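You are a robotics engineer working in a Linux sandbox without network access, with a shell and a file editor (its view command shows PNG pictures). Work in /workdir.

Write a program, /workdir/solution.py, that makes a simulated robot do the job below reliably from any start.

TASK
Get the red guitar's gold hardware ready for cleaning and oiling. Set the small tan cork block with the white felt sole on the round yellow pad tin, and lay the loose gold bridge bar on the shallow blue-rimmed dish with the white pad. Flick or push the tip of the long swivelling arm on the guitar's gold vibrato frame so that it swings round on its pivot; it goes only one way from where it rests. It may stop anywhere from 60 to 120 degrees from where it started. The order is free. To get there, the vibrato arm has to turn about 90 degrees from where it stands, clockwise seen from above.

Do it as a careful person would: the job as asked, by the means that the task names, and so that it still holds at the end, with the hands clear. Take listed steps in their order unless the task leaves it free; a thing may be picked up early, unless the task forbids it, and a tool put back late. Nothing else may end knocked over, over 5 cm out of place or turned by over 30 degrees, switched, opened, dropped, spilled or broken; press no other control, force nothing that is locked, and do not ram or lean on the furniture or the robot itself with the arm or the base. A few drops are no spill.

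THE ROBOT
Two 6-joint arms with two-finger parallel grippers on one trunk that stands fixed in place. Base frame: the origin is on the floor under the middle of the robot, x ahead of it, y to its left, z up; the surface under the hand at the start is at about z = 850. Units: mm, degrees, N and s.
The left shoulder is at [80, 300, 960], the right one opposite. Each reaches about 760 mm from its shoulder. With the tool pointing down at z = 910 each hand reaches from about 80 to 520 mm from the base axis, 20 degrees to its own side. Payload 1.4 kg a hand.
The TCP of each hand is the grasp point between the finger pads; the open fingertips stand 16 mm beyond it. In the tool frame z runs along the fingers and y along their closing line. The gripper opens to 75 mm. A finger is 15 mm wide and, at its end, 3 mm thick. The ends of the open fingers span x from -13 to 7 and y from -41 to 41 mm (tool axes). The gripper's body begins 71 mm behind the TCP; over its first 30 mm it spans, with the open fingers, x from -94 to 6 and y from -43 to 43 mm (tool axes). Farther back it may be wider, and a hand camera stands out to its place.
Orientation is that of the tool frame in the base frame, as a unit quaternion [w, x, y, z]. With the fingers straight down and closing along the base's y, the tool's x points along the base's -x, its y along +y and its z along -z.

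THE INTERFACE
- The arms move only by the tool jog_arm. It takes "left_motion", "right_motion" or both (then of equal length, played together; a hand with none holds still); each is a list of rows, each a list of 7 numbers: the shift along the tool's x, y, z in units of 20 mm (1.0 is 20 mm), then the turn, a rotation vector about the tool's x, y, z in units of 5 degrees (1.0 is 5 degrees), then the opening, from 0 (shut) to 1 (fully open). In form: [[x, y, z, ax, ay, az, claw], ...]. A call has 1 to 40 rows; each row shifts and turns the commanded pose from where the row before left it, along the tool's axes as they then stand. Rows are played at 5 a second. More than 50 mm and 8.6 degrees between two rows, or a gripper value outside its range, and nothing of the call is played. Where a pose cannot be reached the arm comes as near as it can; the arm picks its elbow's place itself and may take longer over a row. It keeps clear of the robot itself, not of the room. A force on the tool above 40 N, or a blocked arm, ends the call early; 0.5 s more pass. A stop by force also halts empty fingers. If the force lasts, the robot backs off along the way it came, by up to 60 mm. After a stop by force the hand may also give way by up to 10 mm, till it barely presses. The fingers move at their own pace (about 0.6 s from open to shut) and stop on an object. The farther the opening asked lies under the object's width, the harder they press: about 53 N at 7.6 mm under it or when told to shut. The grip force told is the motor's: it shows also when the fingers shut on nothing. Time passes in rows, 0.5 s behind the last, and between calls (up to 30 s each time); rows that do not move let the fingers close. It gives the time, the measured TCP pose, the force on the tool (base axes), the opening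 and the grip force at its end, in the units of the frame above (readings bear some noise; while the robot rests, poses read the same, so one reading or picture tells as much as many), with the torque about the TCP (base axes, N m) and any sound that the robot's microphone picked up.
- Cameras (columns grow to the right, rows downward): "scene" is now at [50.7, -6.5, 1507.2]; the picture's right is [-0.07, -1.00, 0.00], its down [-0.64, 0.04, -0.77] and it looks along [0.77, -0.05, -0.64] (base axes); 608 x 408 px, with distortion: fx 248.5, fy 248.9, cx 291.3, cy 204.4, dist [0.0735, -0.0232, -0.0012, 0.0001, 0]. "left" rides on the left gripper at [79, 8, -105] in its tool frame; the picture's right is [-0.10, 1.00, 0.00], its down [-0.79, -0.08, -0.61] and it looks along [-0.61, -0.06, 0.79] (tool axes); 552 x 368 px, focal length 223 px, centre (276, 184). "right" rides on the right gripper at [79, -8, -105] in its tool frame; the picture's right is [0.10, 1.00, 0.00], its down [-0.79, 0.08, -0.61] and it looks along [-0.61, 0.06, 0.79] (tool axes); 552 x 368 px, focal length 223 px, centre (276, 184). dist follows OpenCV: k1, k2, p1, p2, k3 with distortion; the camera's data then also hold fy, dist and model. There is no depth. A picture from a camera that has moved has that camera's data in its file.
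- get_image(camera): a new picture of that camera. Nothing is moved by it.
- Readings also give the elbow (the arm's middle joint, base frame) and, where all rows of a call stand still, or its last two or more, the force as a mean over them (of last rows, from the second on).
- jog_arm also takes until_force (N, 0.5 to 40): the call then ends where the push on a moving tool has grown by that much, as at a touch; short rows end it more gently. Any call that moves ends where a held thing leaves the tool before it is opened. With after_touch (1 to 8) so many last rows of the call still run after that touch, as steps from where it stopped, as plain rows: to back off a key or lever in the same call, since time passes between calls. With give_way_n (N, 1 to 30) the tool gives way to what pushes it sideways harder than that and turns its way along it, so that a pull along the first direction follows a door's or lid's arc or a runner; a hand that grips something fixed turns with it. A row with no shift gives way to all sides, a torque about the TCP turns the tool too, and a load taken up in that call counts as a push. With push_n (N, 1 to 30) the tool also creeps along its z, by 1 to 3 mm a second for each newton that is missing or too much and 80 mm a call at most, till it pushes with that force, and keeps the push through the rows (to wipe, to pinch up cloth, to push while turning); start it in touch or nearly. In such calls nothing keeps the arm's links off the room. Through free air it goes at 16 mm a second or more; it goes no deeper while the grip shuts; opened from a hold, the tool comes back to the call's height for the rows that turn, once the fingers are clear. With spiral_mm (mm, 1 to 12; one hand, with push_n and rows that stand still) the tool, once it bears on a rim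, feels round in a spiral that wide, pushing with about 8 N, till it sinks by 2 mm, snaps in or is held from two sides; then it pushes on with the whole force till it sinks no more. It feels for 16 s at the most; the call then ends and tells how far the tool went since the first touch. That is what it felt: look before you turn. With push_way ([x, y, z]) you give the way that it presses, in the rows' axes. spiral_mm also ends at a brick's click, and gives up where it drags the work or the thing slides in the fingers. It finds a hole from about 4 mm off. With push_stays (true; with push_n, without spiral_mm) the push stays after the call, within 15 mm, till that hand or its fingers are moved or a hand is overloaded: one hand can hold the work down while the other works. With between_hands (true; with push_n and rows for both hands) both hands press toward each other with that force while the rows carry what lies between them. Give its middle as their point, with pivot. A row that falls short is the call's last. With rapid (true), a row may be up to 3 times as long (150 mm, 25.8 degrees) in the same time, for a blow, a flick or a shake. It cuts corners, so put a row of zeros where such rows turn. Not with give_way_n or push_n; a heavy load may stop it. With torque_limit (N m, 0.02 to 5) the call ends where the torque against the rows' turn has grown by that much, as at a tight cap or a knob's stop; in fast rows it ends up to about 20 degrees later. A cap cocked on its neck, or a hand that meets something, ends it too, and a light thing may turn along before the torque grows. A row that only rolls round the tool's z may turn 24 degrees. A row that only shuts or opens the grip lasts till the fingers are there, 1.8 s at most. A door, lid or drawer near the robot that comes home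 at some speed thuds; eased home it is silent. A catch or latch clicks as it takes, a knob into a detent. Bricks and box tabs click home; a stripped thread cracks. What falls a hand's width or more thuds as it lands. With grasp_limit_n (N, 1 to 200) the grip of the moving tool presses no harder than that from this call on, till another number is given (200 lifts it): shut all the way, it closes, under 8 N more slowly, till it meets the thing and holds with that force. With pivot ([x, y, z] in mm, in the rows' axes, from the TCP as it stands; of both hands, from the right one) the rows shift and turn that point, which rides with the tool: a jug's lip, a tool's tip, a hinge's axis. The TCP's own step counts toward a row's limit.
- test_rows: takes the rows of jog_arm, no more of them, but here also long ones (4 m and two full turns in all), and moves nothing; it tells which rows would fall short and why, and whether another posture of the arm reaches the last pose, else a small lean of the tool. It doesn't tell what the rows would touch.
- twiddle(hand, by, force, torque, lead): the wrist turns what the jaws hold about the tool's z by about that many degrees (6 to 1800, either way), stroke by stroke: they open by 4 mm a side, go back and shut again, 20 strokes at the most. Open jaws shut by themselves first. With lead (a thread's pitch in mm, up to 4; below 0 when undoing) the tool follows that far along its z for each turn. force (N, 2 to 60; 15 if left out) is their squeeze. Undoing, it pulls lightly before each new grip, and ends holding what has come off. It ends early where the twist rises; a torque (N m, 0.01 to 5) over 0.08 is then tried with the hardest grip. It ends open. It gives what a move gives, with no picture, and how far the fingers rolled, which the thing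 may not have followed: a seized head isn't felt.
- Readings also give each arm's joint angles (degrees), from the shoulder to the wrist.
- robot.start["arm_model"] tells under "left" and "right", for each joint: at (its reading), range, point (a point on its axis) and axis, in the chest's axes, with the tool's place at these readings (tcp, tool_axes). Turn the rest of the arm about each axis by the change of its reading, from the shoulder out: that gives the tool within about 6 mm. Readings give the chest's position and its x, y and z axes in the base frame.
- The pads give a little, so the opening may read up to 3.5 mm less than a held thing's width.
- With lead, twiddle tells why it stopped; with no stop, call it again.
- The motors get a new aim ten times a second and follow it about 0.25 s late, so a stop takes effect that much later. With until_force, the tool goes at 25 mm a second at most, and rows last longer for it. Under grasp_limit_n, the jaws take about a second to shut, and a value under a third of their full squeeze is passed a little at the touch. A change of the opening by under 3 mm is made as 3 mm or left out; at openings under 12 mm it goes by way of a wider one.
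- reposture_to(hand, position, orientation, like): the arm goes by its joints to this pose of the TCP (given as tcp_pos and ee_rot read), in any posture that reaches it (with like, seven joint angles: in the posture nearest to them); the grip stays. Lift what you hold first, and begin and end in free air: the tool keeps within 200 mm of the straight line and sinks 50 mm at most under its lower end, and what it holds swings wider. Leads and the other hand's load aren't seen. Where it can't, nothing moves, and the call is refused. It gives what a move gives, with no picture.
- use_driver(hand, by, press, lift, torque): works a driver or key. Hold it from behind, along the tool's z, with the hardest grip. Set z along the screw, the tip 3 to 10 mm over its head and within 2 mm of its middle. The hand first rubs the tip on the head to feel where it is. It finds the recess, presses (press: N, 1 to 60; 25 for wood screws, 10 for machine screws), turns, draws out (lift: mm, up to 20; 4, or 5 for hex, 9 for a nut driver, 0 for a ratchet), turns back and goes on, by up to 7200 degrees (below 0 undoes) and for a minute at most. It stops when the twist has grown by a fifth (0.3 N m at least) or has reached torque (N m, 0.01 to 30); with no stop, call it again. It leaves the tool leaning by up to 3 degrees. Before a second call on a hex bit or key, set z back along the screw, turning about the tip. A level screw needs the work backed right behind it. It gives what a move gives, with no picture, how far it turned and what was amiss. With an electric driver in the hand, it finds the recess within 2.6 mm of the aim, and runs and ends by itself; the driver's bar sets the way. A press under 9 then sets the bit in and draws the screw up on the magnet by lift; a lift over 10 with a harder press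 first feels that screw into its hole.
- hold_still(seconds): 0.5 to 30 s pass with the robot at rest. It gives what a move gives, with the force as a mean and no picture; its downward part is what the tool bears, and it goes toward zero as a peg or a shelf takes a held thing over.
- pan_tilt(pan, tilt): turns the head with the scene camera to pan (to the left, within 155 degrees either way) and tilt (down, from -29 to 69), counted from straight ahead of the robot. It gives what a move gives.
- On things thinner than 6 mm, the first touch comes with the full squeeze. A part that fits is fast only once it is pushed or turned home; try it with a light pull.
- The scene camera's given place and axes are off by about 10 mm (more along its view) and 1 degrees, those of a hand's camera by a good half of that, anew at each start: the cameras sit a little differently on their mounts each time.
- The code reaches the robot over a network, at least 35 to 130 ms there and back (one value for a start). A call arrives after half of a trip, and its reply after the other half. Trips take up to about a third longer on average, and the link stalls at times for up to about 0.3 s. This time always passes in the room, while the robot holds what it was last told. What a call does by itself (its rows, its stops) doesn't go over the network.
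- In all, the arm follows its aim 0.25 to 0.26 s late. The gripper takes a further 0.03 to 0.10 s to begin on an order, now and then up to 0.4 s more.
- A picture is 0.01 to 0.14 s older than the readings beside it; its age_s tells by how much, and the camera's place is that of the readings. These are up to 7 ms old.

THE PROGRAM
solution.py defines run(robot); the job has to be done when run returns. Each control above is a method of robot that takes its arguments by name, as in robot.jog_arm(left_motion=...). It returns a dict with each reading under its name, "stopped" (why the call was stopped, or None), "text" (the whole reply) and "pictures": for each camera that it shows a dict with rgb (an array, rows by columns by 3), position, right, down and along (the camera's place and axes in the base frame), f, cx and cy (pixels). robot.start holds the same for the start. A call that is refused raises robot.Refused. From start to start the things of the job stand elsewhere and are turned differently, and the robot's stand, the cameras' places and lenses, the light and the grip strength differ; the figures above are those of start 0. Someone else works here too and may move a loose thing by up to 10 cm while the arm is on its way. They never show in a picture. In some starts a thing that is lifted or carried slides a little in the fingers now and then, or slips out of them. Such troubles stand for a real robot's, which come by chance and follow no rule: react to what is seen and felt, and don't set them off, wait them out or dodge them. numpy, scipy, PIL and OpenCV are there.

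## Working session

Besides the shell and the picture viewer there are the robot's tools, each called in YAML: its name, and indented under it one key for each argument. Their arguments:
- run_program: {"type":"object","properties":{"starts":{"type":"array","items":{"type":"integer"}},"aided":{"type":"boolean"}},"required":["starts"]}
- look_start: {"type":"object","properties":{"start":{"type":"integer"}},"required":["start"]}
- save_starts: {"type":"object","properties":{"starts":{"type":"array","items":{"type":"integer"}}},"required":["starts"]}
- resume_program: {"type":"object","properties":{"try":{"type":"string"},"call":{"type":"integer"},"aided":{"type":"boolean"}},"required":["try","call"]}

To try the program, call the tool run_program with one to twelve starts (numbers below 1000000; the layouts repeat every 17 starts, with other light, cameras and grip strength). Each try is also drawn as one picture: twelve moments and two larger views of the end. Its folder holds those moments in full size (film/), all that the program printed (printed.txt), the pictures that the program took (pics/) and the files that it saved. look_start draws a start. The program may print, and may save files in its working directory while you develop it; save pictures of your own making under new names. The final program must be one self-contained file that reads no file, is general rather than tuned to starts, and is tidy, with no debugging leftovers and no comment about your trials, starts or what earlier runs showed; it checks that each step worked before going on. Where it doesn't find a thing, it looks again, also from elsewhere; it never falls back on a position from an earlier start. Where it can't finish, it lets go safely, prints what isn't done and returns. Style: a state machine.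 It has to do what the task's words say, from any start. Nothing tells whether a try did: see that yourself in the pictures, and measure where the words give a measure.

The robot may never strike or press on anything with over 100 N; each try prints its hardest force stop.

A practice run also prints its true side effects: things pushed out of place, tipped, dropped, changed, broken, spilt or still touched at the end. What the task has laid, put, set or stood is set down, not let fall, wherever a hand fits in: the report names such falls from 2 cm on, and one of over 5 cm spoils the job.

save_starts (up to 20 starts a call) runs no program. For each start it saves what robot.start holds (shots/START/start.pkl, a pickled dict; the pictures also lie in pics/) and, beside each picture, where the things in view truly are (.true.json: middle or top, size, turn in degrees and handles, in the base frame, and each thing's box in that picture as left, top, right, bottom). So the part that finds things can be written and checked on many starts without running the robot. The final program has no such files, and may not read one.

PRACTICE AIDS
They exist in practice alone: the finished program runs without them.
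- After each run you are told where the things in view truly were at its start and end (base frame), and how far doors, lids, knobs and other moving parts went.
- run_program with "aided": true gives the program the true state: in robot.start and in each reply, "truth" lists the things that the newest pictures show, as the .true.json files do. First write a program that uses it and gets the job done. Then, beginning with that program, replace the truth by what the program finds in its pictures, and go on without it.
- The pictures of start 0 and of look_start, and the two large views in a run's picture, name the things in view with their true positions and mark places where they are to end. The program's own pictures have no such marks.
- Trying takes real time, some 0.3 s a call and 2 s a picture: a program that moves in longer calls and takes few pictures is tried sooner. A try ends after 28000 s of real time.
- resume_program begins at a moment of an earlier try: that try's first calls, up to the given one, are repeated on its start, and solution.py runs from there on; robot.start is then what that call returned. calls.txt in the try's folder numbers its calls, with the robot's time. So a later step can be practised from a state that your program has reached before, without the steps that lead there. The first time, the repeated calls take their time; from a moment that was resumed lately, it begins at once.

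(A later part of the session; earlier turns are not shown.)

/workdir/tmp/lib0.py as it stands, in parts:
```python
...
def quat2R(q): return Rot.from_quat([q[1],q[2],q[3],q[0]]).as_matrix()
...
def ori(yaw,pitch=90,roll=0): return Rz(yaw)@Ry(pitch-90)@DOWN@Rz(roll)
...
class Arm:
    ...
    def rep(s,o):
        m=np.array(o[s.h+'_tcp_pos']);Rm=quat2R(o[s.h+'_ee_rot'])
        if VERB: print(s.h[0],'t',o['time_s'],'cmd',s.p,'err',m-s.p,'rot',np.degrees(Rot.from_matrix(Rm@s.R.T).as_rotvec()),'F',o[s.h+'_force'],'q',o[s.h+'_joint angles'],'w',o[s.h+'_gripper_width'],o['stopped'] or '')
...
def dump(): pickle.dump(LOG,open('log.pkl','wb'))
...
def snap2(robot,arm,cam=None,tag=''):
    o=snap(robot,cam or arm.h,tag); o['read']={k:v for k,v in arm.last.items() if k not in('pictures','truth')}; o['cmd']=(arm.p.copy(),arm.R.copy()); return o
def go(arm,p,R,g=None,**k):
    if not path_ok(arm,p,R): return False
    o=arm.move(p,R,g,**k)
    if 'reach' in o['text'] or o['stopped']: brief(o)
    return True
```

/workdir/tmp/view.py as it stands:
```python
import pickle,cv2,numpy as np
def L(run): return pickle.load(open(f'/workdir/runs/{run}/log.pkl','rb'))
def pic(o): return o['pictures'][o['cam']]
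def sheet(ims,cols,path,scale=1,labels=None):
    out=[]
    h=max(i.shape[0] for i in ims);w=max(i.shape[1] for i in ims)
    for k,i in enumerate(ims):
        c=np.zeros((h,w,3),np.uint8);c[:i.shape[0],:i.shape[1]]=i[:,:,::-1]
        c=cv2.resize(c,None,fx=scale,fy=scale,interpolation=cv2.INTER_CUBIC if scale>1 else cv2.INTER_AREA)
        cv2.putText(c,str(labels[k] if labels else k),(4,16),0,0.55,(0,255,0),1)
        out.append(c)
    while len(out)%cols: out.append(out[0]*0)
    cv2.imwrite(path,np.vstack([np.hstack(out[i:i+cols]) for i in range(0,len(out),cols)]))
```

```bash
cd /workdir/tmp; cut -c1-130 s3.txt | sed -n '41,53p'; echo; grep -v scale s0.txt | sed -n '14,24p;38,46p' | cut -c1-130;  echo; grep -v scale s8.txt | sed -n '15,24p;37,46p' | cut -c1-130; python3 - <<'EOF'
from view import *
l=L('006_start3')
sheet([pic(l[i])['rgb'] for i in (35,36,37)],3,'a.png',labels=(35,36,37))
for i in (35,36,37): print(l[i]['cmd'][0],l[i]['read']['left_tcp_pos'],l[i]['read']['left_force'],l[i]['read']['stopped'])
EOF
cat ../runs/006_start3/calls.txt | sed -n '108,122p' | tr '\n' ';'
```

```text
32 l 29 rot [-0.1  4.1 -0.3] tool [ 2.4  3.3 -0.6] dTCP [-1.4  8.6  2. ] q [ 13.  14.  98.  53.  80. -22.]
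33 l 86 rot [-0.7  4.3 -0.7] tool [-0.9  4.3  0.1] dTCP [-4.3  4.5 -0.7] q [ 6. 36. 69. 49. 89. 30.]
34 l 55 rot [ 0.1  4.4 -0.3] tool [3.5 2.6 0.5] dTCP [-1.3  6.9 -2.5] q [ 12.  18.  91.  45.  98. -42.]
35 l 258 rot [ 2.1  4.1 -0.4] tool [4.4 0.7 1.1] dTCP [  5.2   9.4 -14.4] q [ 22.  52.  49.  12.  97. -78.]
36 l 190 rot [ 3.   6.4 -0.4] tool [ 6.9  1.8 -0.2] dTCP [ -4.6  15.1 -35.2] q [ 23.  60.  30.  31.  85. -74.]
37 l 180 rot [ 1.   2.2 -0.6] tool [ 2.4 -0.6  0.2] dTCP [-6.8 11.  -2.1] q [ 18.  68.  28.  24.  82. -95.]
38 l 134 rot [-0.1 -1.6 -0.4] tool [-1.4 -0.9  0.3] dTCP [16.9  5.8 33.8] q [ 24.  57.  57. -10. 106. -68.]
39 l 215 rot [ 2.5  4.  -0.5] tool [4.1 1.5 1.8] dTCP [  6.6   9.9 -14. ] q [ 28.  39.  76.  -1. 106. -66.]
40 l 149 rot [ 1.5  4.1 -0.4] tool [ 4.4 -0.1 -0. ] dTCP [  6.6   7.1 -15.6] q [ 16.  52.  70. -16.  84. -88.]
41 l 111 rot [ 1.9  4.2 -0.4] tool [4.5 0.3 1.3] dTCP [  8.6   8.  -14.7] q [ 19.  54.  67. -20. 100. -82.]
42 l 205 rot [ 2.3  4.1 -0.5] tool [4.3 1.  1.5] dTCP [  7.8   8.  -15.2] q [ 24.  36.  86. -17. 102. -72.]
43 l 209 rot [ 2.   4.1 -0.6] tool [ 4.4 -0.7  1.3] dTCP [  6.6   5.2 -15.3] q [ 21.  59.  52.  -5.  98. -93.]
44 l 140 rot [ 1.5  4.3 -0.6] tool [ 4.3 -1.4  0.7] dTCP [  4.5   5.6 -15.5] q [  18.   55.   58.    4.   94. -101.]

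12 r 21 rot [0.1 1.2 2.5] tool [-1.  -0.2 -2.6] dTCP [7.5 0.3 9.6] q [ 33.  42.  54.  82.  98. -47.]
13 r 133 rot [-2.7 -0.6  1.7] tool [-0.2  0.9 -3.1] dTCP [-8.3 -4.9 -8.7] q [20. 61. 33. 12. 96. 75.]
14 r 132 rot [-1.9 -0.5  2.4] tool [ 0.1  0.8 -3. ] dTCP [-11.4   0.1  -4.1] q [13. 50. 44. 31. 87. 91.]
15 r 79 rot [-2.6 -0.9  1.2] tool [ 0.   0.7 -2.9] dTCP [-9.7 -5.  -8.2] q [ 14.  42.  81. -23.  80.  78.]
16 r 121 rot [-2.4 -1.2  1.1] tool [ 0.1  0.6 -2.8] dTCP [-9.6 -4.9 -8.1] q [ 14.  42.  83. -23.  74.  90.]
17 r 84 rot [-2.6 -0.5  1.5] tool [-0.1  0.8 -2.9] dTCP [-8.3 -4.3 -8.6] q [15. 66. 29. 10. 91. 76.]
18 r 189 rot [-2.5 -1.   1.4] tool [ 0.1  0.7 -3. ] dTCP [-9.1 -5.1 -9.3] q [ 18.  48.  68. -13.  83.  83.]
19 r 169 rot [-2.3 -1.1  1.6] tool [ 0.1  0.9 -2.9] dTCP [-10.2  -2.2  -8.4] q [16. 71. 28.  7. 79. 88.]
20 r 162 rot [-2.2 -1.1  1.9] tool [-0.1  0.7 -3. ] dTCP [-10.   -5.5  -6.3] q [20. 38. 74.  2. 85. 82.]
21 r 151 rot [-2.8 -0.7  1.6] tool [-0.1  1.1 -3.1] dTCP [-10.7  -1.   -9. ] q [ 20.  46.  76. -23.  94.  80.]
22 r 164 rot [-2.  -1.1  2.2] tool [ 0.   0.8 -3. ] dTCP [-11.7  -2.   -4.5] q [15. 49. 51. 19. 80. 89.]
36 l 298 rot [0.7 1.3 2. ] tool [ 1.3  2.2 -0.1] dTCP [-6.7  4.4 -2.7] q [ 32.  43.  77. -19. 105. -82.]
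37 l 179 rot [1.7 0.7 2.2] tool [ 1.4  2.5 -0.3] dTCP [-5.   4.7  2.6] q [ 32.  53.  33.  40.  96. -86.]
38 l 319 rot [1.  1.2 2.2] tool [ 1.5  2.3 -0.3] dTCP [-6.3  5.3 -0.1] q [ 26.  48.  67.  -1.  96. -88.]
39 l 220 rot [0.8 1.7 2.3] tool [ 1.4  2.5 -0.6] dTCP [-3.2  7.4 -3.4] q [ 26.  49.  67. -17.  82. -80.]
40 l 314 rot [0.8 0.9 2.4] tool [ 1.4  2.3 -0.1] dTCP [-6.3  6.3  0.3] q [ 32.  36.  89. -18. 108. -92.]
41 l 313 rot [0.7 1.2 2.3] tool [ 1.6  2.1 -0.4] dTCP [-6.   4.9 -0.2] q [ 25.  51.  63.  -8.  94. -97.]
42 l 205 rot [0.4 1.4 2.2] tool [ 1.   2.5 -0.2] dTCP [-6.5  6.2 -2.5] q [ 27.  64.  38.  -2. 106. -74.]
43 l 314 rot [0.7 0.9 2.5] tool [ 1.6  2.2 -0.1] dTCP [-5.8  6.7  0. ] q [  31.   34.   93.  -25.  105. -101.]
44 l 298 rot [0.6 1.5 2.3] tool [ 1.7  2.1 -0.6] dTCP [-4.2  6.3 -1.9] q [ 23.  53.  67. -21.  84. -94.]

13 r 57 rot [0.6 2.4 0.6] tool [0.8 2.  1.4] dTCP [ -4.6  -6.4 -11.5] q [26. 61. 21. 43. 77. 63.]
14 r 116 rot [0.2 2.5 0.9] tool [1.8 1.2 1.5] dTCP [ -1.8  -5.1 -11.5] q [28. 63. 30. 16. 72. 93.]
15 r 120 rot [0.2 2.5 1. ] tool [1.8 1.6 1.3] dTCP [ -2.1  -4.  -14.5] q [29. 61. 37. 12. 82. 85.]
16 r 169 rot [0.6 2.5 1. ] tool [1.7 1.8 1.1] dTCP [ -5.4  -0.1 -10.8] q [27. 37. 76.  8. 82. 85.]
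17 r 60 rot [0.4 2.4 1. ] tool [1.5 1.9 1.2] dTCP [ -1.9  -4.6 -16.6] q [28. 70. 22. 16. 86. 76.]
18 r 156 rot [0.7 2.6 0.7] tool [2.1 1.5 1. ] dTCP [-2.9 -1.5 -9.8] q [32. 43. 60. 27. 93. 99.]
19 r 145 rot [0.3 2.4 1. ] tool [2.  1.4 0.9] dTCP [ -1.7  -1.  -11.7] q [32. 61. 32. 24. 91. 95.]
20 r 70 rot [0.3 2.5 1.1] tool [1.4 2.1 1. ] dTCP [ -4.5  -1.8 -14.2] q [29. 48. 58.  8. 86. 75.]
21 r 101 rot [-0.1  2.2  1.2] tool [1.9 1.4 0.8] dTCP [ -0.7  -0.9 -15.8] q [ 30.  43.  80. -23.  91.  88.]
22 r 192 rot [0.3 2.4 1. ] tool [2.2 1.2 0.8] dTCP [ -2.2  -1.2 -10.2] q [ 34.  44.  68.   5.  94. 101.]
35 l 190 rot [-3.2 -1.9  1.3] tool [-2.1 -0.6 -3.3] dTCP [ -1.  -10.6  11.5] q [ 13.  56.  40.  23.  97. -78.]
36 l 185 rot [-3.3 -1.6  1.1] tool [-2.1  0.6 -3.1] dTCP [-5.1 -7.4 11.1] q [  16.   55.   49.    4.   93. -101.]
37 l 169 rot [-3.4 -1.7  0.1] tool [-2.  -0.6 -3.2] dTCP [ -4.8 -10.1  14.6] q [ 14.  54.  58. -13.  98. -82.]
38 l 154 rot [-3.  -1.4  1.8] tool [-2.3  0.2 -3. ] dTCP [-2.6 -8.2 10.2] q [ 16.  54.  46.  20.  88. -88.]
39 l 133 rot [-3.4 -1.9  1. ] tool [-1.9 -0.9 -3.4] dTCP [-0.  -6.6 14.2] q [ 16.  49.  64.  -1. 102. -68.]
40 l 183 rot [-3.5 -1.6  1.1] tool [-2.  -0.3 -3.5] dTCP [-2.  -6.9 13. ] q [ 18.  50.  60.   2. 100. -81.]
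41 l 154 rot [-3.4 -2.2  0.3] tool [-2.2 -0.3 -3.5] dTCP [-4.2 -8.6 13.8] q [ 14.  54.  59. -12. 104. -87.]
42 l 202 rot [-3.3 -1.5  0.9] tool [-2.2  0.4 -3. ] dTCP [-5.  -7.8 13.1] q [ 15.  46.  69. -11.  91. -95.]
43 l 181 rot [-4.8 -8.1  1.2] tool [-7.8 -3.2 -4.4] dTCP [  5.8 -12.1  59.7] q [ 14.  65.  23.  36. 100. -71.]
44 l 109 rot [-2.2  2.7  1.1] tool [ 2.1  0.7 -3. ] dTCP [-15.   -3.2 -21. ] q [ 17.  38.  81. -12.  95. -74.]
[ 725.66054551   90.35401043 1034.12122061] [724.7, 94.7, 1035.6] [-10.8, 4.7, -3.0] None
[ 710.04761625   49.76738988 1009.68946856] [711.0, 51.9, 1016.1] [-12.0, 4.9, -2.9] None
[ 765.           93.84383909 1026.8704864 ] [759.8, 93.5, 981.4] [5.6, -2.1, -1.0] stopped in row 1 (left hand): the force on the tool passed its limit at 40 N (the readings are from after the stop); the commanded pose is now the measured one
108 104.0 s get_image;109 106.6 s jog_arm;110 107.3 s jog_arm;111 107.4 s get_image;112 108.9 s jog_arm;113 110.8 s jog_arm;114 111.6 s jog_arm;115 111.6 s get_image;116 112.6 s jog_arm;117 113.3 s jog_arm;118 113.4 s get_image;119 114.5 s jog_arm;120 115.7 s jog_arm;121 115.8 s get_image;122 117.3 s jog_arm;
```

View /workdir/tmp/a.png

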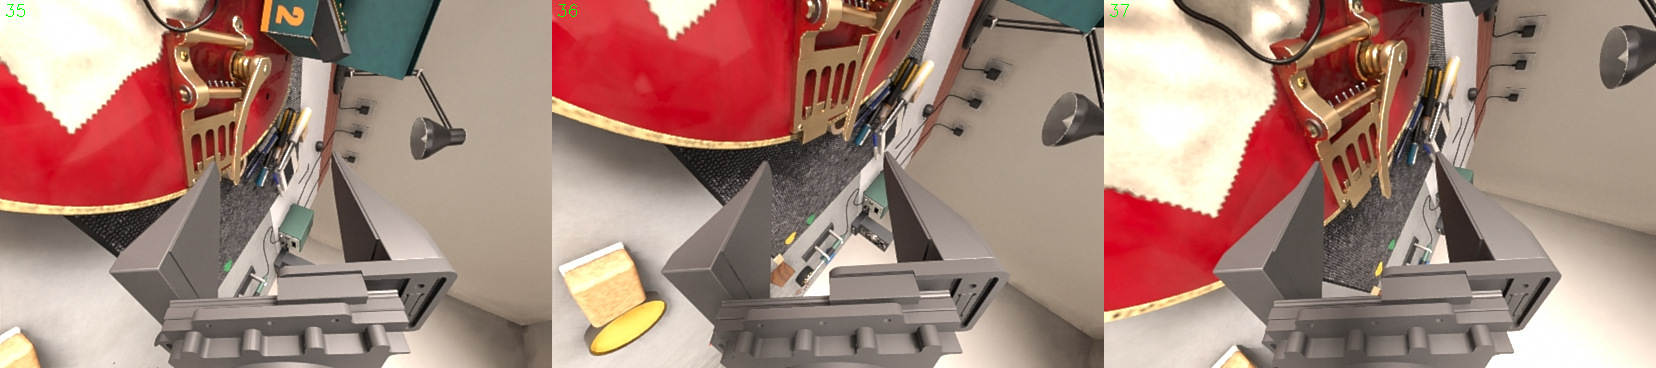

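```bash
cd /workdir/tmp; python3 - <<'EOF'
from sfm import *
from lib0 import quat2R
for run in ('006_start3','006_start8','006_start0'):
  l=L(run)
  for i,o in enumerate(l):
    h=o['cam']
    if h=='scene': continue
    R=quat2R(o['read'][h+'_ee_rot']);c=np.array(o['read'][h+'_tcp_pos'])+R@[79,8 if h=='left' else -8,-105]
    d=R.T@(pic(o)['position']-c)
    if np.abs(d).max()>1 or i==2: print(run,i,h,d,pic(o)['age_s'],o['read'][h+'_force'],o['read'].get(h+'_mean force'),np.array(o['read'][h+'_joint angles']))
EOF
cat ../runs/006_start3/printed.txt
```

```text
006_start3 2 right [0.1 0.6 0.4] 0.039 [-5.1, -4.5, -2.2] [-4.91, -4.25, -2.19] [40.  45.3  0.  46.4 75.3 91.9 11.2]
006_start3 23 left [-0.2  0.   1.2] 0.024 [-5.0, 1.4, -1.9] [-6.25, 0.49, -1.98] [ 1.7 24.7  0.  76.9 57.1 91.5 17.9]
006_start3 24 left [0.5 0.6 1.1] 0.028 [1.6, 0.3, 1.1] [1.94, -0.28, 0.74] [  7.6  -1.4   0.  104.8  44.9  89.3 -28.9]
006_start3 26 left [0.8 0.8 1.2] 0.041 [-1.3, 1.8, -2.0] [-1.88, 1.34, -2.04] [ 24.1  13.8   0.   87.1  52.8  99.  -34.1]
006_start3 29 left [-0.8 -0.5  1.3] 0.054 [-1.5, 1.2, -1.3] [-1.66, 1.42, -0.62] [13.8 14.1  0.  92.1 51.  96.9 91.7]
006_start3 30 left [1.2 0.3 0.6] 0.044 [-4.9, 2.5, -2.5] [-3.96, 2.55, -2.09] [ 28.   23.3   0.   73.6  53.   85.4 -51.9]
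006_start3 31 left [-0.1  1.2  1.1] 0.042 [-6.4, -0.4, -2.2] [-6.68, 0.18, -1.81] [ 3.2 37.1  0.  61.7 61.5 80.5 -8.6]
006_start3 32 left [0.4 1.1 0.7] 0.054 [4.0, -0.9, 1.0] [4.29, -0.8, 0.77] [ 12.9  14.    0.   98.2  53.4  80.3 -21.5]
006_start3 33 left [-0.5  0.3  1.3] 0.048 [-5.0, 0.1, -1.8] [-6.02, 0.31, -1.22] [ 6.  35.5  0.  69.1 49.4 88.8 30.1]
006_start3 34 left [0.5 0.2 1.3] 0.041 [4.3, -1.0, 1.2] [4.79, -0.46, 0.84] [ 12.3  18.2   0.   90.9  44.8  98.  -41.7]
006_start3 35 left [ 1.1 -0.4  0.6] 0.033 [-10.8, 4.7, -3.0] [-10.85, 4.89, -2.82] [ 22.5  52.2   0.   48.7  11.7  97.4 -77.8]
006_start3 36 left [1.3 0.3 0.4] 0.033 [-12.0, 4.9, -2.9] [-13.22, 5.91, -3.05] [ 23.2  60.2   0.   29.6  31.1  85.4 -73.6]
006_start3 37 left [ 1.4 -2.2  1.9] 0.055 [5.6, -2.1, -1.0] [-26.06, 8.12, -6.51] [ 17.9  67.7   0.   27.6  23.9  81.6 -94.7]
006_start3 38 left [ 1.4 -0.5  1.1] 0.047 [13.5, -5.8, -0.8] [13.64, -5.56, -0.66] [ 24.2  57.3   0.   57.1 -10.4 105.5 -67.5]
006_start3 39 left [ 1.1 -0.5  0.8] 0.047 [6.9, -2.9, 1.5] [6.9, -3.38, 0.64] [ 28.3  39.1   0.   76.3  -1.2 106.3 -65.9]
006_start3 40 left [ 1.2 -0.8  0.5] 0.038 [-7.1, 1.8, 1.1] [-5.88, 1.59, 0.56] [ 15.8  51.6   0.   69.5 -15.5  83.6 -87.5]
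006_start3 41 left [ 1.1 -1.   0.8] 0.051 [-5.5, 2.1, 0.2] [-7.18, 3.16, 0.76] [ 19.1  54.4   0.   67.2 -19.8  99.9 -82.2]
006_start3 42 left [ 1.4 -0.4  0.8] 0.052 [5.5, -1.2, -0.8] [4.83, -1.88, -0.29] [ 23.7  35.7   0.   85.8 -16.9 101.9 -71.6]
006_start3 43 left [ 1.5 -0.9  1. ] 0.043 [-7.3, 2.3, -0.5] [-8.4, 2.7, -0.05] [ 21.1  59.1   0.   51.7  -4.7  98.3 -93.2]
006_start8 1 right [1.  0.4 0.5] 0.036 [-3.7, -2.3, -1.6] [-5.14, -2.69, -1.43] [29.9 31.6  0.  74.9 59.3 81.5 60.2]
006_start8 2 right [0.2 0.9 0.1] 0.026 [1.0, 0.1, 1.2] [1.38, 0.78, 1.78] [ 19.3  39.6   0.   63.6  47.2  81.3 -36.2]
006_start8 3 right [1.1 0.8 0.3] 0.028 [2.3, 0.9, -0.5] [2.75, 0.87, 0.53] [29.7 20.5  0.  85.6 47.7 97.9 39.3]
006_start8 4 right [1.2 0.7 0.6] 0.032 [-0.2, -0.5, 1.3] [0.03, -0.63, 0.48] [34.4 54.8  0.  32.  62.  77.8 27.8]
006_start8 5 right [0.2 1.4 0.2] 0.045 [4.8, 2.5, 2.1] [4.15, 2.09, 1.34] [ 23.   22.3   0.   77.5  49.2  90.  -26. ]
006_start8 9 right [ 0.5  1.1 -0.2] 0.039 [-5.5, -3.4, -2.3] [-5.38, -4.01, -2.72] [34.8 35.8  0.  56.  52.7 86.1  1.2]
006_start8 11 right [ 1.2  0.3 -0.1] 0.038 [4.4, 0.9, -0.3] [4.09, 1.4, 0.18] [17.3 29.3  0.  81.4 35.3 94.2 49.9]
006_start8 13 right [1.3 0.2 0.4] 0.035 [-4.0, -2.3, 0.4] [-7.85, -4.12, -1.68] [26.  61.3  0.  21.4 43.2 77.  63.2]
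006_start8 21 right [ 1.2  0.4 -0.2] 0.027 [5.3, 3.2, -0.8] [5.96, 2.75, -0.85] [ 30.2  42.6   0.   79.9 -23.2  90.9  88.1]
006_start8 23 left [0.1 1.3 0.6] 0.035 [-3.4, 2.4, -1.8] [-3.66, 1.61, -1.65] [21.7 14.9  0.  87.6 59.3 88.  65.1]
006_start8 24 left [-0.5  1.4  0.6] 0.049 [3.8, -1.5, 0.8] [3.17, -1.56, 1.3] [ 10.4   5.    0.  105.9  45.6  90.3  78. ]
006_start8 26 left [1.5 0.3 0.5] 0.025 [-5.3, 3.0, -3.7] [-5.51, 3.12, -3.26] [25.9 30.4  0.  62.8 59.9 97.5  6. ]
006_start8 27 left [ 1.8 -0.7  0.9] 0.028 [1.3, -1.5, -0.6] [1.55, -0.85, -0.14] [ 18.9  22.5   0.   82.   61.1  85.1 -44.4]
006_start8 28 left [0.7 1.1 0.8] 0.029 [-4.5, -1.1, -1.1] [-6.0, -1.02, -1.31] [-2.8 34.   0.  70.  66.9 88.4 15.1]
006_start8 29 left [0.4 1.4 0.6] 0.046 [4.6, 0.0, 0.7] [4.96, 0.2, 0.38] [ 2.7 23.3  0.  90.4 33.5 95.7 40.8]
006_start8 30 left [ 1.5 -0.6  0.7] 0.025 [-1.0, 1.3, 0.0] [-0.75, 0.91, 0.13] [ 24.6  47.6   0.   43.2  77.4  93.4 -42.5]
006_start8 31 left [1.2 0.2 0.5] 0.019 [5.1, -1.6, 1.4] [3.87, -1.21, 1.59] [ 13.7   8.4   0.  100.1  43.5  86.  -15.8]
006_start8 32 left [ 1.4 -0.6  0.3] 0.046 [-2.1, -0.9, 0.5] [-1.77, -0.27, 0.62] [ 11.7  17.2   0.   96.3  33.5 102.9 -50. ]
006_start8 34 left [ 1.8 -0.2  0.8] 0.043 [5.1, -1.6, 1.0] [5.26, -1.75, 1.92] [ 24.   23.3   0.   70.9  74.   80.4 -34.5]
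006_start8 35 left [ 1.2 -1.2 -0.1] 0.025 [5.7, -2.4, 2.1] [5.49, -1.37, 3.25] [ 12.7  56.5   0.   39.5  23.3  96.7 -78.1]
006_start8 36 left [ 0.6 -1.6 -0.7] 0.042 [-4.3, 1.9, 0.3] [-5.02, 1.73, 0.31] [  15.5   55.3    0.    49.4    3.7   93.3 -100.9]
006_start8 37 left [ 0.8 -1.1 -0.7] 0.037 [5.7, -1.7, -1.2] [7.2, -2.16, -0.43] [ 14.2  54.    0.   58.4 -12.9  98.3 -82.1]
006_start8 38 left [ 0.8 -1.1 -0.6] 0.031 [-3.2, 0.4, 0.7] [-2.88, 1.15, -0.05] [ 16.   54.3   0.   45.9  20.4  88.1 -88.1]
006_start8 39 left [ 1.7 -1.2 -0.2] 0.046 [7.3, -1.9, 0.3] [6.92, -1.44, 0.39] [ 16.3  49.1   0.   63.8  -1.2 102.2 -67.5]
006_start8 40 left [ 1.2 -1.1 -0.2] 0.027 [-3.9, 1.0, -2.5] [-4.22, 1.73, -1.7] [ 17.7  49.5   0.   59.5   1.6 100.1 -80.8]
006_start8 41 left [ 0.9 -1.2 -0.6] 0.043 [-7.4, 1.4, 0.3] [-7.44, 1.72, -0.21] [ 13.9  53.9   0.   58.7 -11.7 103.9 -87.1]
006_start8 42 left [ 1.2 -1.4 -0.4] 0.038 [6.9, -1.0, 0.5] [5.94, -1.21, 0.51] [ 14.7  46.    0.   68.9 -11.   90.9 -95.3]
006_start8 43 left [ 1.3 -1.4  0.2] 0.032 [10.6, -3.3, 0.4] [10.99, -3.17, 0.21] [ 14.2  65.    0.   23.2  36.   99.5 -71.4]
006_start8 44 left [ 1.7 -2.5 -0.5] 0.037 [-11.1, 4.8, -2.0] [-10.37, 3.57, -1.46] [ 17.3  38.2   0.   80.8 -12.   95.  -73.9]
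006_start0 2 right [ 0.5 -0.1  0.3] 0.024 [-7.0, -3.5, -1.8] [-6.74, -3.5, -2.6] [ 27.1  52.7   0.   32.2  78.4  98.7 -42.6]
006_start0 23 left [-0.5 -1.   1.1] 0.017 [-6.5, 2.4, -1.6] [-6.79, 2.13, -2.9] [ 16.3  35.4   0.   60.4  55.1  84.9 -11.7]
006_start0 24 left [ 0.3 -1.1  1. ] 0.036 [3.7, -1.2, 1.6] [4.16, -1.45, 1.3] [11.8 17.9  0.  85.7 65.9 84.  33.6]
006_start0 25 left [-0.9 -0.   1.3] 0.013 [4.3, -1.2, 1.2] [4.29, -1.14, 1.44] [ 20.3  21.4   0.   74.8  72.8  98.6 -24.2]
006_start0 26 left [-0.7 -0.7  1.1] 0.034 [4.7, -1.5, 0.7] [4.48, -1.62, 1.82] [ 23.7  19.    0.   86.8  46.7 102.5 -35.8]
006_start0 27 left [-0.7 -0.4  1.4] 0.042 [-6.7, 2.7, -2.6] [-7.6, 1.83, -2.88] [ 15.9  52.5   0.   32.4  81.   94.2 -43.5]
006_start0 28 left [-0.3 -0.9  1. ] 0.029 [4.1, -3.3, 0.4] [3.92, -2.68, 1.05] [37.4 21.7  0.  86.7 44.3 94.  39.2]
006_start0 29 left [ 0.2 -1.   1.2] 0.015 [-6.8, 2.8, -3.0] [-6.88, 1.6, -3.53] [13.2 41.2  0.  46.  67.2 94.4  7. ]
006_start0 30 left [ 0.3 -1.3  1.5] 0.024 [3.9, -2.5, 0.4] [4.9, -2.37, 0.74] [ 30.5   9.9   0.  108.7  28.2  94.6  31. ]
006_start0 31 left [-0.2 -1.2  1.4] 0.042 [-4.3, 0.4, -2.0] [-4.57, 0.42, -1.61] [ 8.7 13.   0.  95.6 51.6 93.   5. ]
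006_start0 32 left [ 0.9 -0.7  1.3] 0.019 [0.3, 0.9, 1.5] [0.54, 0.47, 1.86] [  9.9  16.9   0.  100.1  28.3  93.3  67.1]
006_start0 33 left [-0.6 -0.3  1.2] 0.031 [-4.1, 2.9, -1.6] [-4.55, 2.86, -2.01] [29.9 26.   0.  76.2 60.7 84.5 -6.6]
006_start0 34 left [ 1.1 -0.7  1.3] 0.042 [2.8, -1.2, 0.3] [2.61, -1.36, 0.63] [27.1  8.5  0.  99.  42.  97.2 82.7]
006_start0 35 left [-0.4 -0.8  1.5] 0.027 [-5.9, 3.2, -2.3] [-5.94, 3.79, -1.7] [ 33.6  44.3   0.   54.1  18.7 100.1 -69.3]
006_start0 36 left [-0.5 -0.9  1.2] 0.035 [6.1, -3.3, -1.0] [5.49, -3.51, -0.51] [ 32.4  42.9   0.   77.1 -18.8 104.7 -82.1]
006_start0 37 left [-0.5 -0.4  1.3] 0.033 [-6.9, 4.5, -3.0] [-11.23, 6.8, -4.04] [ 32.2  53.3   0.   32.9  40.4  95.6 -85.8]
006_start0 38 left [-0.6 -0.8  1.1] 0.041 [7.9, -3.7, 0.1] [7.55, -3.78, -0.04] [ 25.6  47.7   0.   67.1  -1.   96.5 -87.6]
006_start0 39 left [-0.1 -0.9  1.2] 0.025 [-6.5, 2.8, 0.1] [-7.01, 3.55, -0.29] [ 25.7  49.1   0.   67.2 -17.2  81.9 -79.8]
006_start0 40 left [-0.3 -0.4  1.5] 0.043 [4.5, -2.2, -1.1] [4.77, -1.97, -0.57] [ 31.5  35.5   0.   89.3 -18.1 108.3 -91.7]
006_start0 41 left [-0.3 -0.6  1.6] 0.018 [-7.6, 2.3, -0.7] [-7.42, 3.53, -0.61] [ 25.   50.7   0.   62.8  -8.2  94.  -96.6]
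006_start0 42 left [-0.9 -1.1  0.8] 0.036 [-9.7, 4.3, -0.4] [-9.57, 5.21, -1.4] [ 26.7  63.8   0.   38.5  -1.9 106.  -74.5]
006_start0 43 left [-0.6 -0.6  1.3] 0.044 [4.6, -2.9, -0.1] [4.39, -2.6, -0.08] [  30.9   34.1    0.    93.3  -24.6  105.4 -100.6]
006_start0 44 left [-0.6 -0.6  1.3] 0.019 [-5.2, 2.3, 0.6] [-4.57, 1.88, 0.39] [ 23.4  52.8   0.   67.1 -20.8  84.4 -94.5]
```

```bash
cd /workdir
cd tmp; python3 - <<'EOF' > poses.txt
from view import *
l=L('006_start8')
print('PS=',[(l[i]['cmd'][0].tolist(),l[i]['cmd'][1].tolist()) for i in (41,42,43,44)])
EOF
cd ..; cat tmp/lib0.py tmp/poses.txt > solution.py; cat >> solution.py <<'EOF'
import cv2,time
def series(robot,A,n,dt):
    ims=[]
    for i in range(n):
        o=snap2(robot,A);ims.append(cv2.cvtColor(o['pictures'][A.h]['rgb'],cv2.COLOR_RGB2GRAY));time.sleep(dt)
    m=np.zeros_like(ims[0]);m[:150]=255
    p=cv2.goodFeaturesToTrack(ims[-1],100,0.01,5,mask=m)
    out=[]
    for im in ims:
        q,st,_=cv2.calcOpticalFlowPyrLK(ims[-1],im,p,None,maxLevel=4);out.append(np.median((q-p)[st>0],axis=0))
    print(np.array(out).T)
def run(robot):
    L=Arm(robot,'left');A=L
    go(L,L.p+[0,0,60],L.R);go(L,[330,420,990],ori(20,80));go(A,[480,200,1040],ori(-15,50,60))
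    P=[(np.array(p),np.array(R)) for p,R in PS]
    go(A,*P[0]);go(A,*P[1])
    go(A,*P[2]);A.rep(A.last);series(robot,A,14,0.1)
    go(A,*P[3]);series(robot,A,10,0.1)
    go(A,*P[1]);A.r.hold_still(seconds=3)
    go(A,*P[2],step=10,astep=2);series(robot,A,10,0.1)
    dump()
EOF
```

```text
(no output)
```

run_program:
  starts: [8]

```text
start 8: the program ran to its end; ended at 26 s after 44 calls; force stops 0; side effects: none; picture: runs/007_start8/film.png
truly, at the start (base frame, mm): felt polishing block middle [555.0, -63.0, 864.0], turned 56.0 degrees; oil pad tin middle [388.0, -67.0, 856.0], turned -96.0 degrees; gold guitar bridge middle [416.0, 175.0, 857.0], turned -178.0 degrees; alcohol pad dish middle [438.0, 312.0, 856.0], turned 82.0 degrees; vibrato arm middle [813.0, 179.0, 942.0], turned to 0.0 degrees (shut 0.0, open 130.0); guitar pick middle [448.0, -250.0, 851.0], turned -90.0 degrees; gold control knob middle [400.0, 130.0, 857.0], turned -90.0 degrees; soldering block middle [620.0, -285.0, 859.0], turned -90.0 degrees; guitar pick middle [596.0, -121.0, 851.0], turned 40.0 degrees; brass wool tip cleaner middle [650.0, -470.0, 863.0], turned -90.0 degrees; guitar pick middle [692.0, -179.0, 853.0], turned 110.0 degrees; soldering iron middle [719.0, -370.0, 898.0], turned 180.0 degrees; tone link middle [747.0, 348.0, 905.0]; iron stand middle [745.0, -370.0, 878.0], turned -90.0 degrees; copper earth claw middle [595.0, -605.0, 854.0], turned -65.0 degrees; guitar pick middle [750.0, -197.0, 853.0], turned -15.0 degrees
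truly, at the end (base frame, mm): felt polishing block middle [555.0, -63.0, 864.0], turned 56.0 degrees; oil pad tin middle [388.0, -67.0, 856.0], turned -96.0 degrees; gold guitar bridge middle [416.0, 175.0, 857.0], turned -178.0 degrees; alcohol pad dish middle [438.0, 312.0, 856.0], turned 82.0 degrees; vibrato arm middle [813.0, 179.0, 942.0], turned to 0.0 degrees (shut 0.0, open 130.0); guitar pick middle [448.0, -250.0, 851.0], turned -90.0 degrees; earth braid middle [791.0, 272.0, 918.0]; vibrato rocker middle [836.0, 198.0, 925.0], turned to -0.0 degrees (shut -2.0, open 12.0); polishing cloth middle [795.0, 364.0, 900.0], its own corners [[749.0, 472.0, 852.0], [696.0, 229.0, 901.0], [881.0, 278.0, 901.0], [874.0, 471.0, 901.0]], 95% lying open; old bridge pickup middle [870.0, 299.0, 919.0], turned 174.0 degrees; soldering block middle [620.0, -285.0, 859.0], turned -90.0 degrees; neck volume pot middle [830.0, 384.0, 914.0], turned -100.0 degrees; masking tape middle [853.0, 41.0, 861.0], turned -90.0 degrees; neck lead middle [843.0, 403.0, 906.0]; electric guitar middle [982.0, 612.0, 889.0], turned -112.0 degrees; output jack middle [806.0, 439.0, 909.0], turned -92.0 degrees
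truly, parts that move: vibrato arm turns from 0 (shut) to 130 (open) degrees: 0 at the start, 0 to 0 on the way, 0 at the end; vibrato rocker turns from -2 (shut) to 12 (open) degrees: -0 at the start, -0 to -0 on the way, -0 at the end
[[-53.5 -54.3 -55.8 -52.7 -54.6 -53.1 -46.5 -38.7 -29.4 -20.1 -10.2  -1.6   0.    0. ]
 [-17.1 -17.2 -17.5 -16.5 -17.3 -16.7 -14.9 -12.7  -9.6  -6.7  -3.6  -0.5  -0.    0. ]]
[[29.9 30.1 34.7 34.3 34.5 34.2 23.2 16.4  9.3  0. ]
 [ 7.7  8.4  8.2  9.3  9.4  8.   5.7  3.8  2.1  0. ]]
[[-49.1 -51.2 -43.2 -34.7 -25.9 -17.1  -7.3  -0.3  -0.    0. ]
 [-16.1 -16.6 -14.  -11.4  -8.5  -5.5  -2.4  -0.2  -0.1   0. ]]
```

```bash
cd /workdir/tmp; python3 - <<'EOF'
from view import *
np.set_printoptions(precision=1,suppress=True,linewidth=170)
l=L('007_start8')
for i in (0,3,6,9,13,14,18,23,24,28,33): print(i,pic(l[i])['position'],pic(l[i])['along']*57.3,l[i]['cmd'][0],l[i]['read']['left_tcp_pos'],l[i]['read']['left_joint angles'])
sheet([pic(l[i])['rgb'] for i in (0,13,14,23)],4,'a.png',scale=0.75,labels=(0,13,14,23))
EOF
cat ../runs/007_start8/calls.txt | awk '{printf "%s %s %s; ",$1,$2,substr($4,1,3)}'
```

```text
0 [ 648.6  282.7 1050.4] [ 38.2 -36.6 -21.9] [ 742.4  202.4 1007.4] [738.0, 198.4, 1002.9] [14.3, 62.2, 0.0, 27.6, 34.1, 99.7, -71.4]
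3 [ 650.6  282.1 1035.3] [ 37.5 -36.4 -23.5] [ 742.4  202.4 1007.4] [738.0, 198.4, 1002.9] [14.3, 62.2, 0.0, 27.6, 34.1, 99.7, -71.4]
6 [ 651.9  281.9 1041.8] [ 38.1 -36.6 -22.2] [ 742.4  202.4 1007.4] [738.0, 198.4, 1002.9] [14.3, 62.2, 0.0, 27.6, 34.1, 99.7, -71.4]
9 [ 651.9  282.  1041.7] [ 38.1 -36.6 -22.3] [ 742.4  202.4 1007.4] [738.0, 198.4, 1002.9] [14.3, 62.2, 0.0, 27.6, 34.1, 99.7, -71.4]
13 [ 651.6  282.1 1039.4] [ 37.9 -36.5 -22.6] [ 742.4  202.4 1007.4] [738.0, 198.4, 1002.9] [14.3, 62.2, 0.0, 27.6, 34.1, 99.7, -71.4]
14 [ 610.6  258.5 1039. ] [ 36.8 -43.2  -8.2] [ 699.7  157.2 1017.3] [697.1, 158.9, 1018.6] [17.5, 38.8, 0.0, 79.6, -10.6, 95.4, -73.6]
18 [ 607.4  259.3 1040.1] [ 36.8 -43.2  -8.4] [ 699.7  157.2 1017.3] [697.1, 158.9, 1018.6] [17.5, 38.8, 0.0, 79.6, -10.6, 95.4, -73.6]
23 [ 607.6  259.2 1040.8] [ 36.8 -43.2  -8.3] [ 699.7  157.2 1017.3] [697.1, 158.9, 1018.6] [17.5, 38.8, 0.0, 79.6, -10.6, 95.4, -73.6]
24 [ 651.2  285.3 1047.5] [ 38.  -36.7 -22.2] [ 742.4  202.4 1007.4] [740.1, 200.4, 999.9] [14.0, 63.6, 0.0, 25.3, 35.3, 99.3, -71.6]
28 [ 653.5  284.8 1042.9] [ 38.  -36.7 -22.1] [ 742.4  202.4 1007.4] [740.1, 200.4, 999.9] [14.0, 63.6, 0.0, 25.3, 35.3, 99.3, -71.6]
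33 [ 653.2  284.7 1040.3] [ 37.9 -36.7 -22.4] [ 742.4  202.4 1007.4] [740.1, 200.4, 999.9] [14.0, 63.6, 0.0, 25.3, 35.3, 99.3, -71.6]
1 1.0 jog; 2 2.3 jog; 3 5.5 jog; 4 7.7 jog; 5 9.0 jog; 6 10.4 jog; 7 10.4 get; 8 10.6 get; 9 10.8 get; 10 10.9 get; 11 11.1 get; 12 11.3 get; 13 11.4 get; 14 11.6 get; 15 11.8 get; 16 11.9 get; 17 12.1 get; 18 12.3 get; 19 12.4 get; 20 12.6 get; 21 13.9 jog; 22 14.0 get; 23 14.1 get; 24 14.3 get; 25 14.5 get; 26 14.7 get; 27 14.8 get; 28 15.1 get; 29 15.3 get; 30 15.4 get; 31 15.6 get; 32 16.9 jog; 33 20.5 hol; 34 24.3 jog; 35 24.4 get; 36 24.5 get; 37 24.7 get; 38 24.9 get; 39 25.0 get; 40 25.2 get; 41 25.4 get; 42 25.5 get; 43 25.7 get; 44 25.9 get; 
```

View /workdir/tmp/a.png

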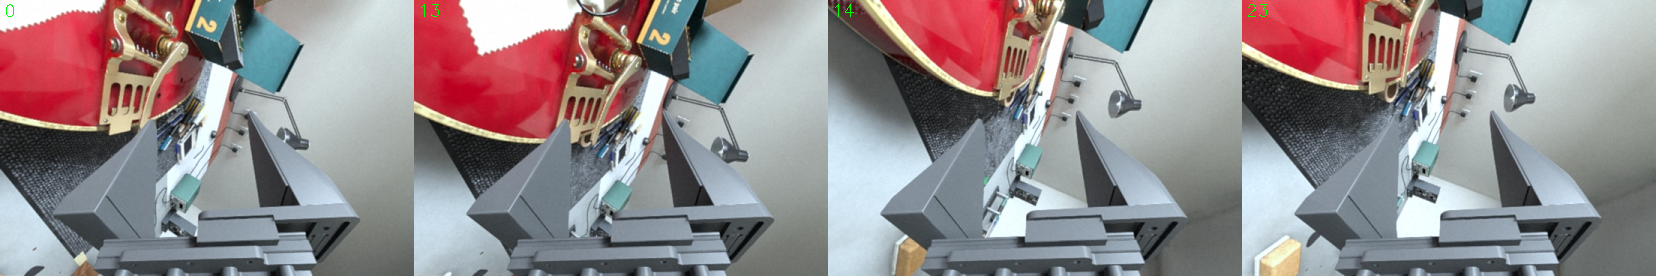

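```bash
cd /workdir/tmp; cat > merge.py <<'EOF'
import sys,os,pickle
from view import *
a=L('006_start8');b=L('007_start8')
os.makedirs('../runs/m8',exist_ok=True)
sel=[0,2,4,5,6,8,10,12,13,14,16,18,20,23,24,26,28,30,33]
keep=[a[i] for i in [0,23,25,27,29,31,33,35,36,37,38,39,40,41,42]]
for i in sel: b[i]['truth']=a[0]['truth'];keep.append(b[i])
pickle.dump(keep,open('../runs/m8/log.pkl','wb'))
EOF
python3 merge.py; python3 sfm.py m8 | tail -21 | sed 's/tool.*dTCP/dTCP/' | cut -c1-110
```

```text
13 l 196 rot [-2.1 -0.3  0.3] dTCP [  0.8 -11.7   4.8] q [ 14.  54.  59. -12. 104. -87.]
14 l 269 rot [-2.   0.5  0.8] dTCP [  0.3 -10.9   3.8] q [ 15.  46.  69. -11.  91. -95.]
15 l 273 rot [-2.8 -3.5  1.2] dTCP [ 13.  -15.6  31.7] q [ 14.  62.  28.  34. 100. -71.]
16 l 265 rot [-3.3 -5.4  1.2] dTCP [ 11.7 -14.9  46.8] q [ 14.  62.  28.  34. 100. -71.]
17 l 271 rot [-3.4 -5.6  1.2] dTCP [ 10.6 -14.3  46. ] q [ 14.  62.  28.  34. 100. -71.]
18 l 270 rot [-3.2 -4.8  1.2] dTCP [  9.7 -14.2  39. ] q [ 14.  62.  28.  34. 100. -71.]
19 l 262 rot [-3.  -4.   1.2] dTCP [  8.5 -13.9  32.2] q [ 14.  62.  28.  34. 100. -71.]
20 l 315 rot [-2.5 -2.3  1.3] dTCP [  5.5 -12.9  18.7] q [ 14.  62.  28.  34. 100. -71.]
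21 l 317 rot [-2.1 -0.5  1.3] dTCP [  1.8 -11.7   3.9] q [ 14.  62.  28.  34. 100. -71.]
22 l 341 rot [-1.9  0.1  1.4] dTCP [  0.2 -10.9  -1. ] q [ 14.  62.  28.  34. 100. -71.]
23 l 331 rot [-1.9  0.1  1.4] dTCP [  0.2 -11.   -1.1] q [ 14.  62.  28.  34. 100. -71.]
24 l 167 rot [-0.5  5.7  1. ] dTCP [-28.4   0.1 -41.5] q [ 18.  39.  80. -11.  95. -74.]
25 l 160 rot [0.  7.5 1. ] dTCP [-25.7  -1.2 -54.9] q [ 18.  39.  80. -11.  95. -74.]
26 l 147 rot [-0.2  6.9  1. ] dTCP [-19.8  -2.4 -46.1] q [ 18.  39.  80. -11.  95. -74.]
27 l 164 rot [-1.   4.6  0.9] dTCP [-11.   -5.4 -26.6] q [ 18.  39.  80. -11.  95. -74.]
28 l 163 rot [-1.8  1.6  0.9] dTCP [-1.5 -9.  -2.3] q [ 18.  39.  80. -11.  95. -74.]
29 l 274 rot [-2.9 -3.9  1.2] dTCP [  9.9 -14.5  33.8] q [ 14.  64.  25.  35.  99. -72.]
30 l 284 rot [-2.9 -3.8  1.2] dTCP [  7.9 -13.6  31.3] q [ 14.  64.  25.  35.  99. -72.]
31 l 311 rot [-2.4 -2.   1.3] dTCP [  4.6 -12.7  16.1] q [ 14.  64.  25.  35.  99. -72.]
32 l 296 rot [-1.9 -0.2  1.4] dTCP [  0.6 -11.4   1.2] q [ 14.  64.  25.  35.  99. -72.]
33 l 296 rot [-1.9  0.1  1.4] dTCP [ -0.3 -10.7  -0.9] q [ 14.  64.  25.  35.  99. -72.]/workdir/tmp/sfm.py:55: RuntimeWarning: invalid value encountered in divide
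  bb=pic(l[j])['position']-pic(l[i])['position'];bb=bb/np.linalg.norm(bb)
```

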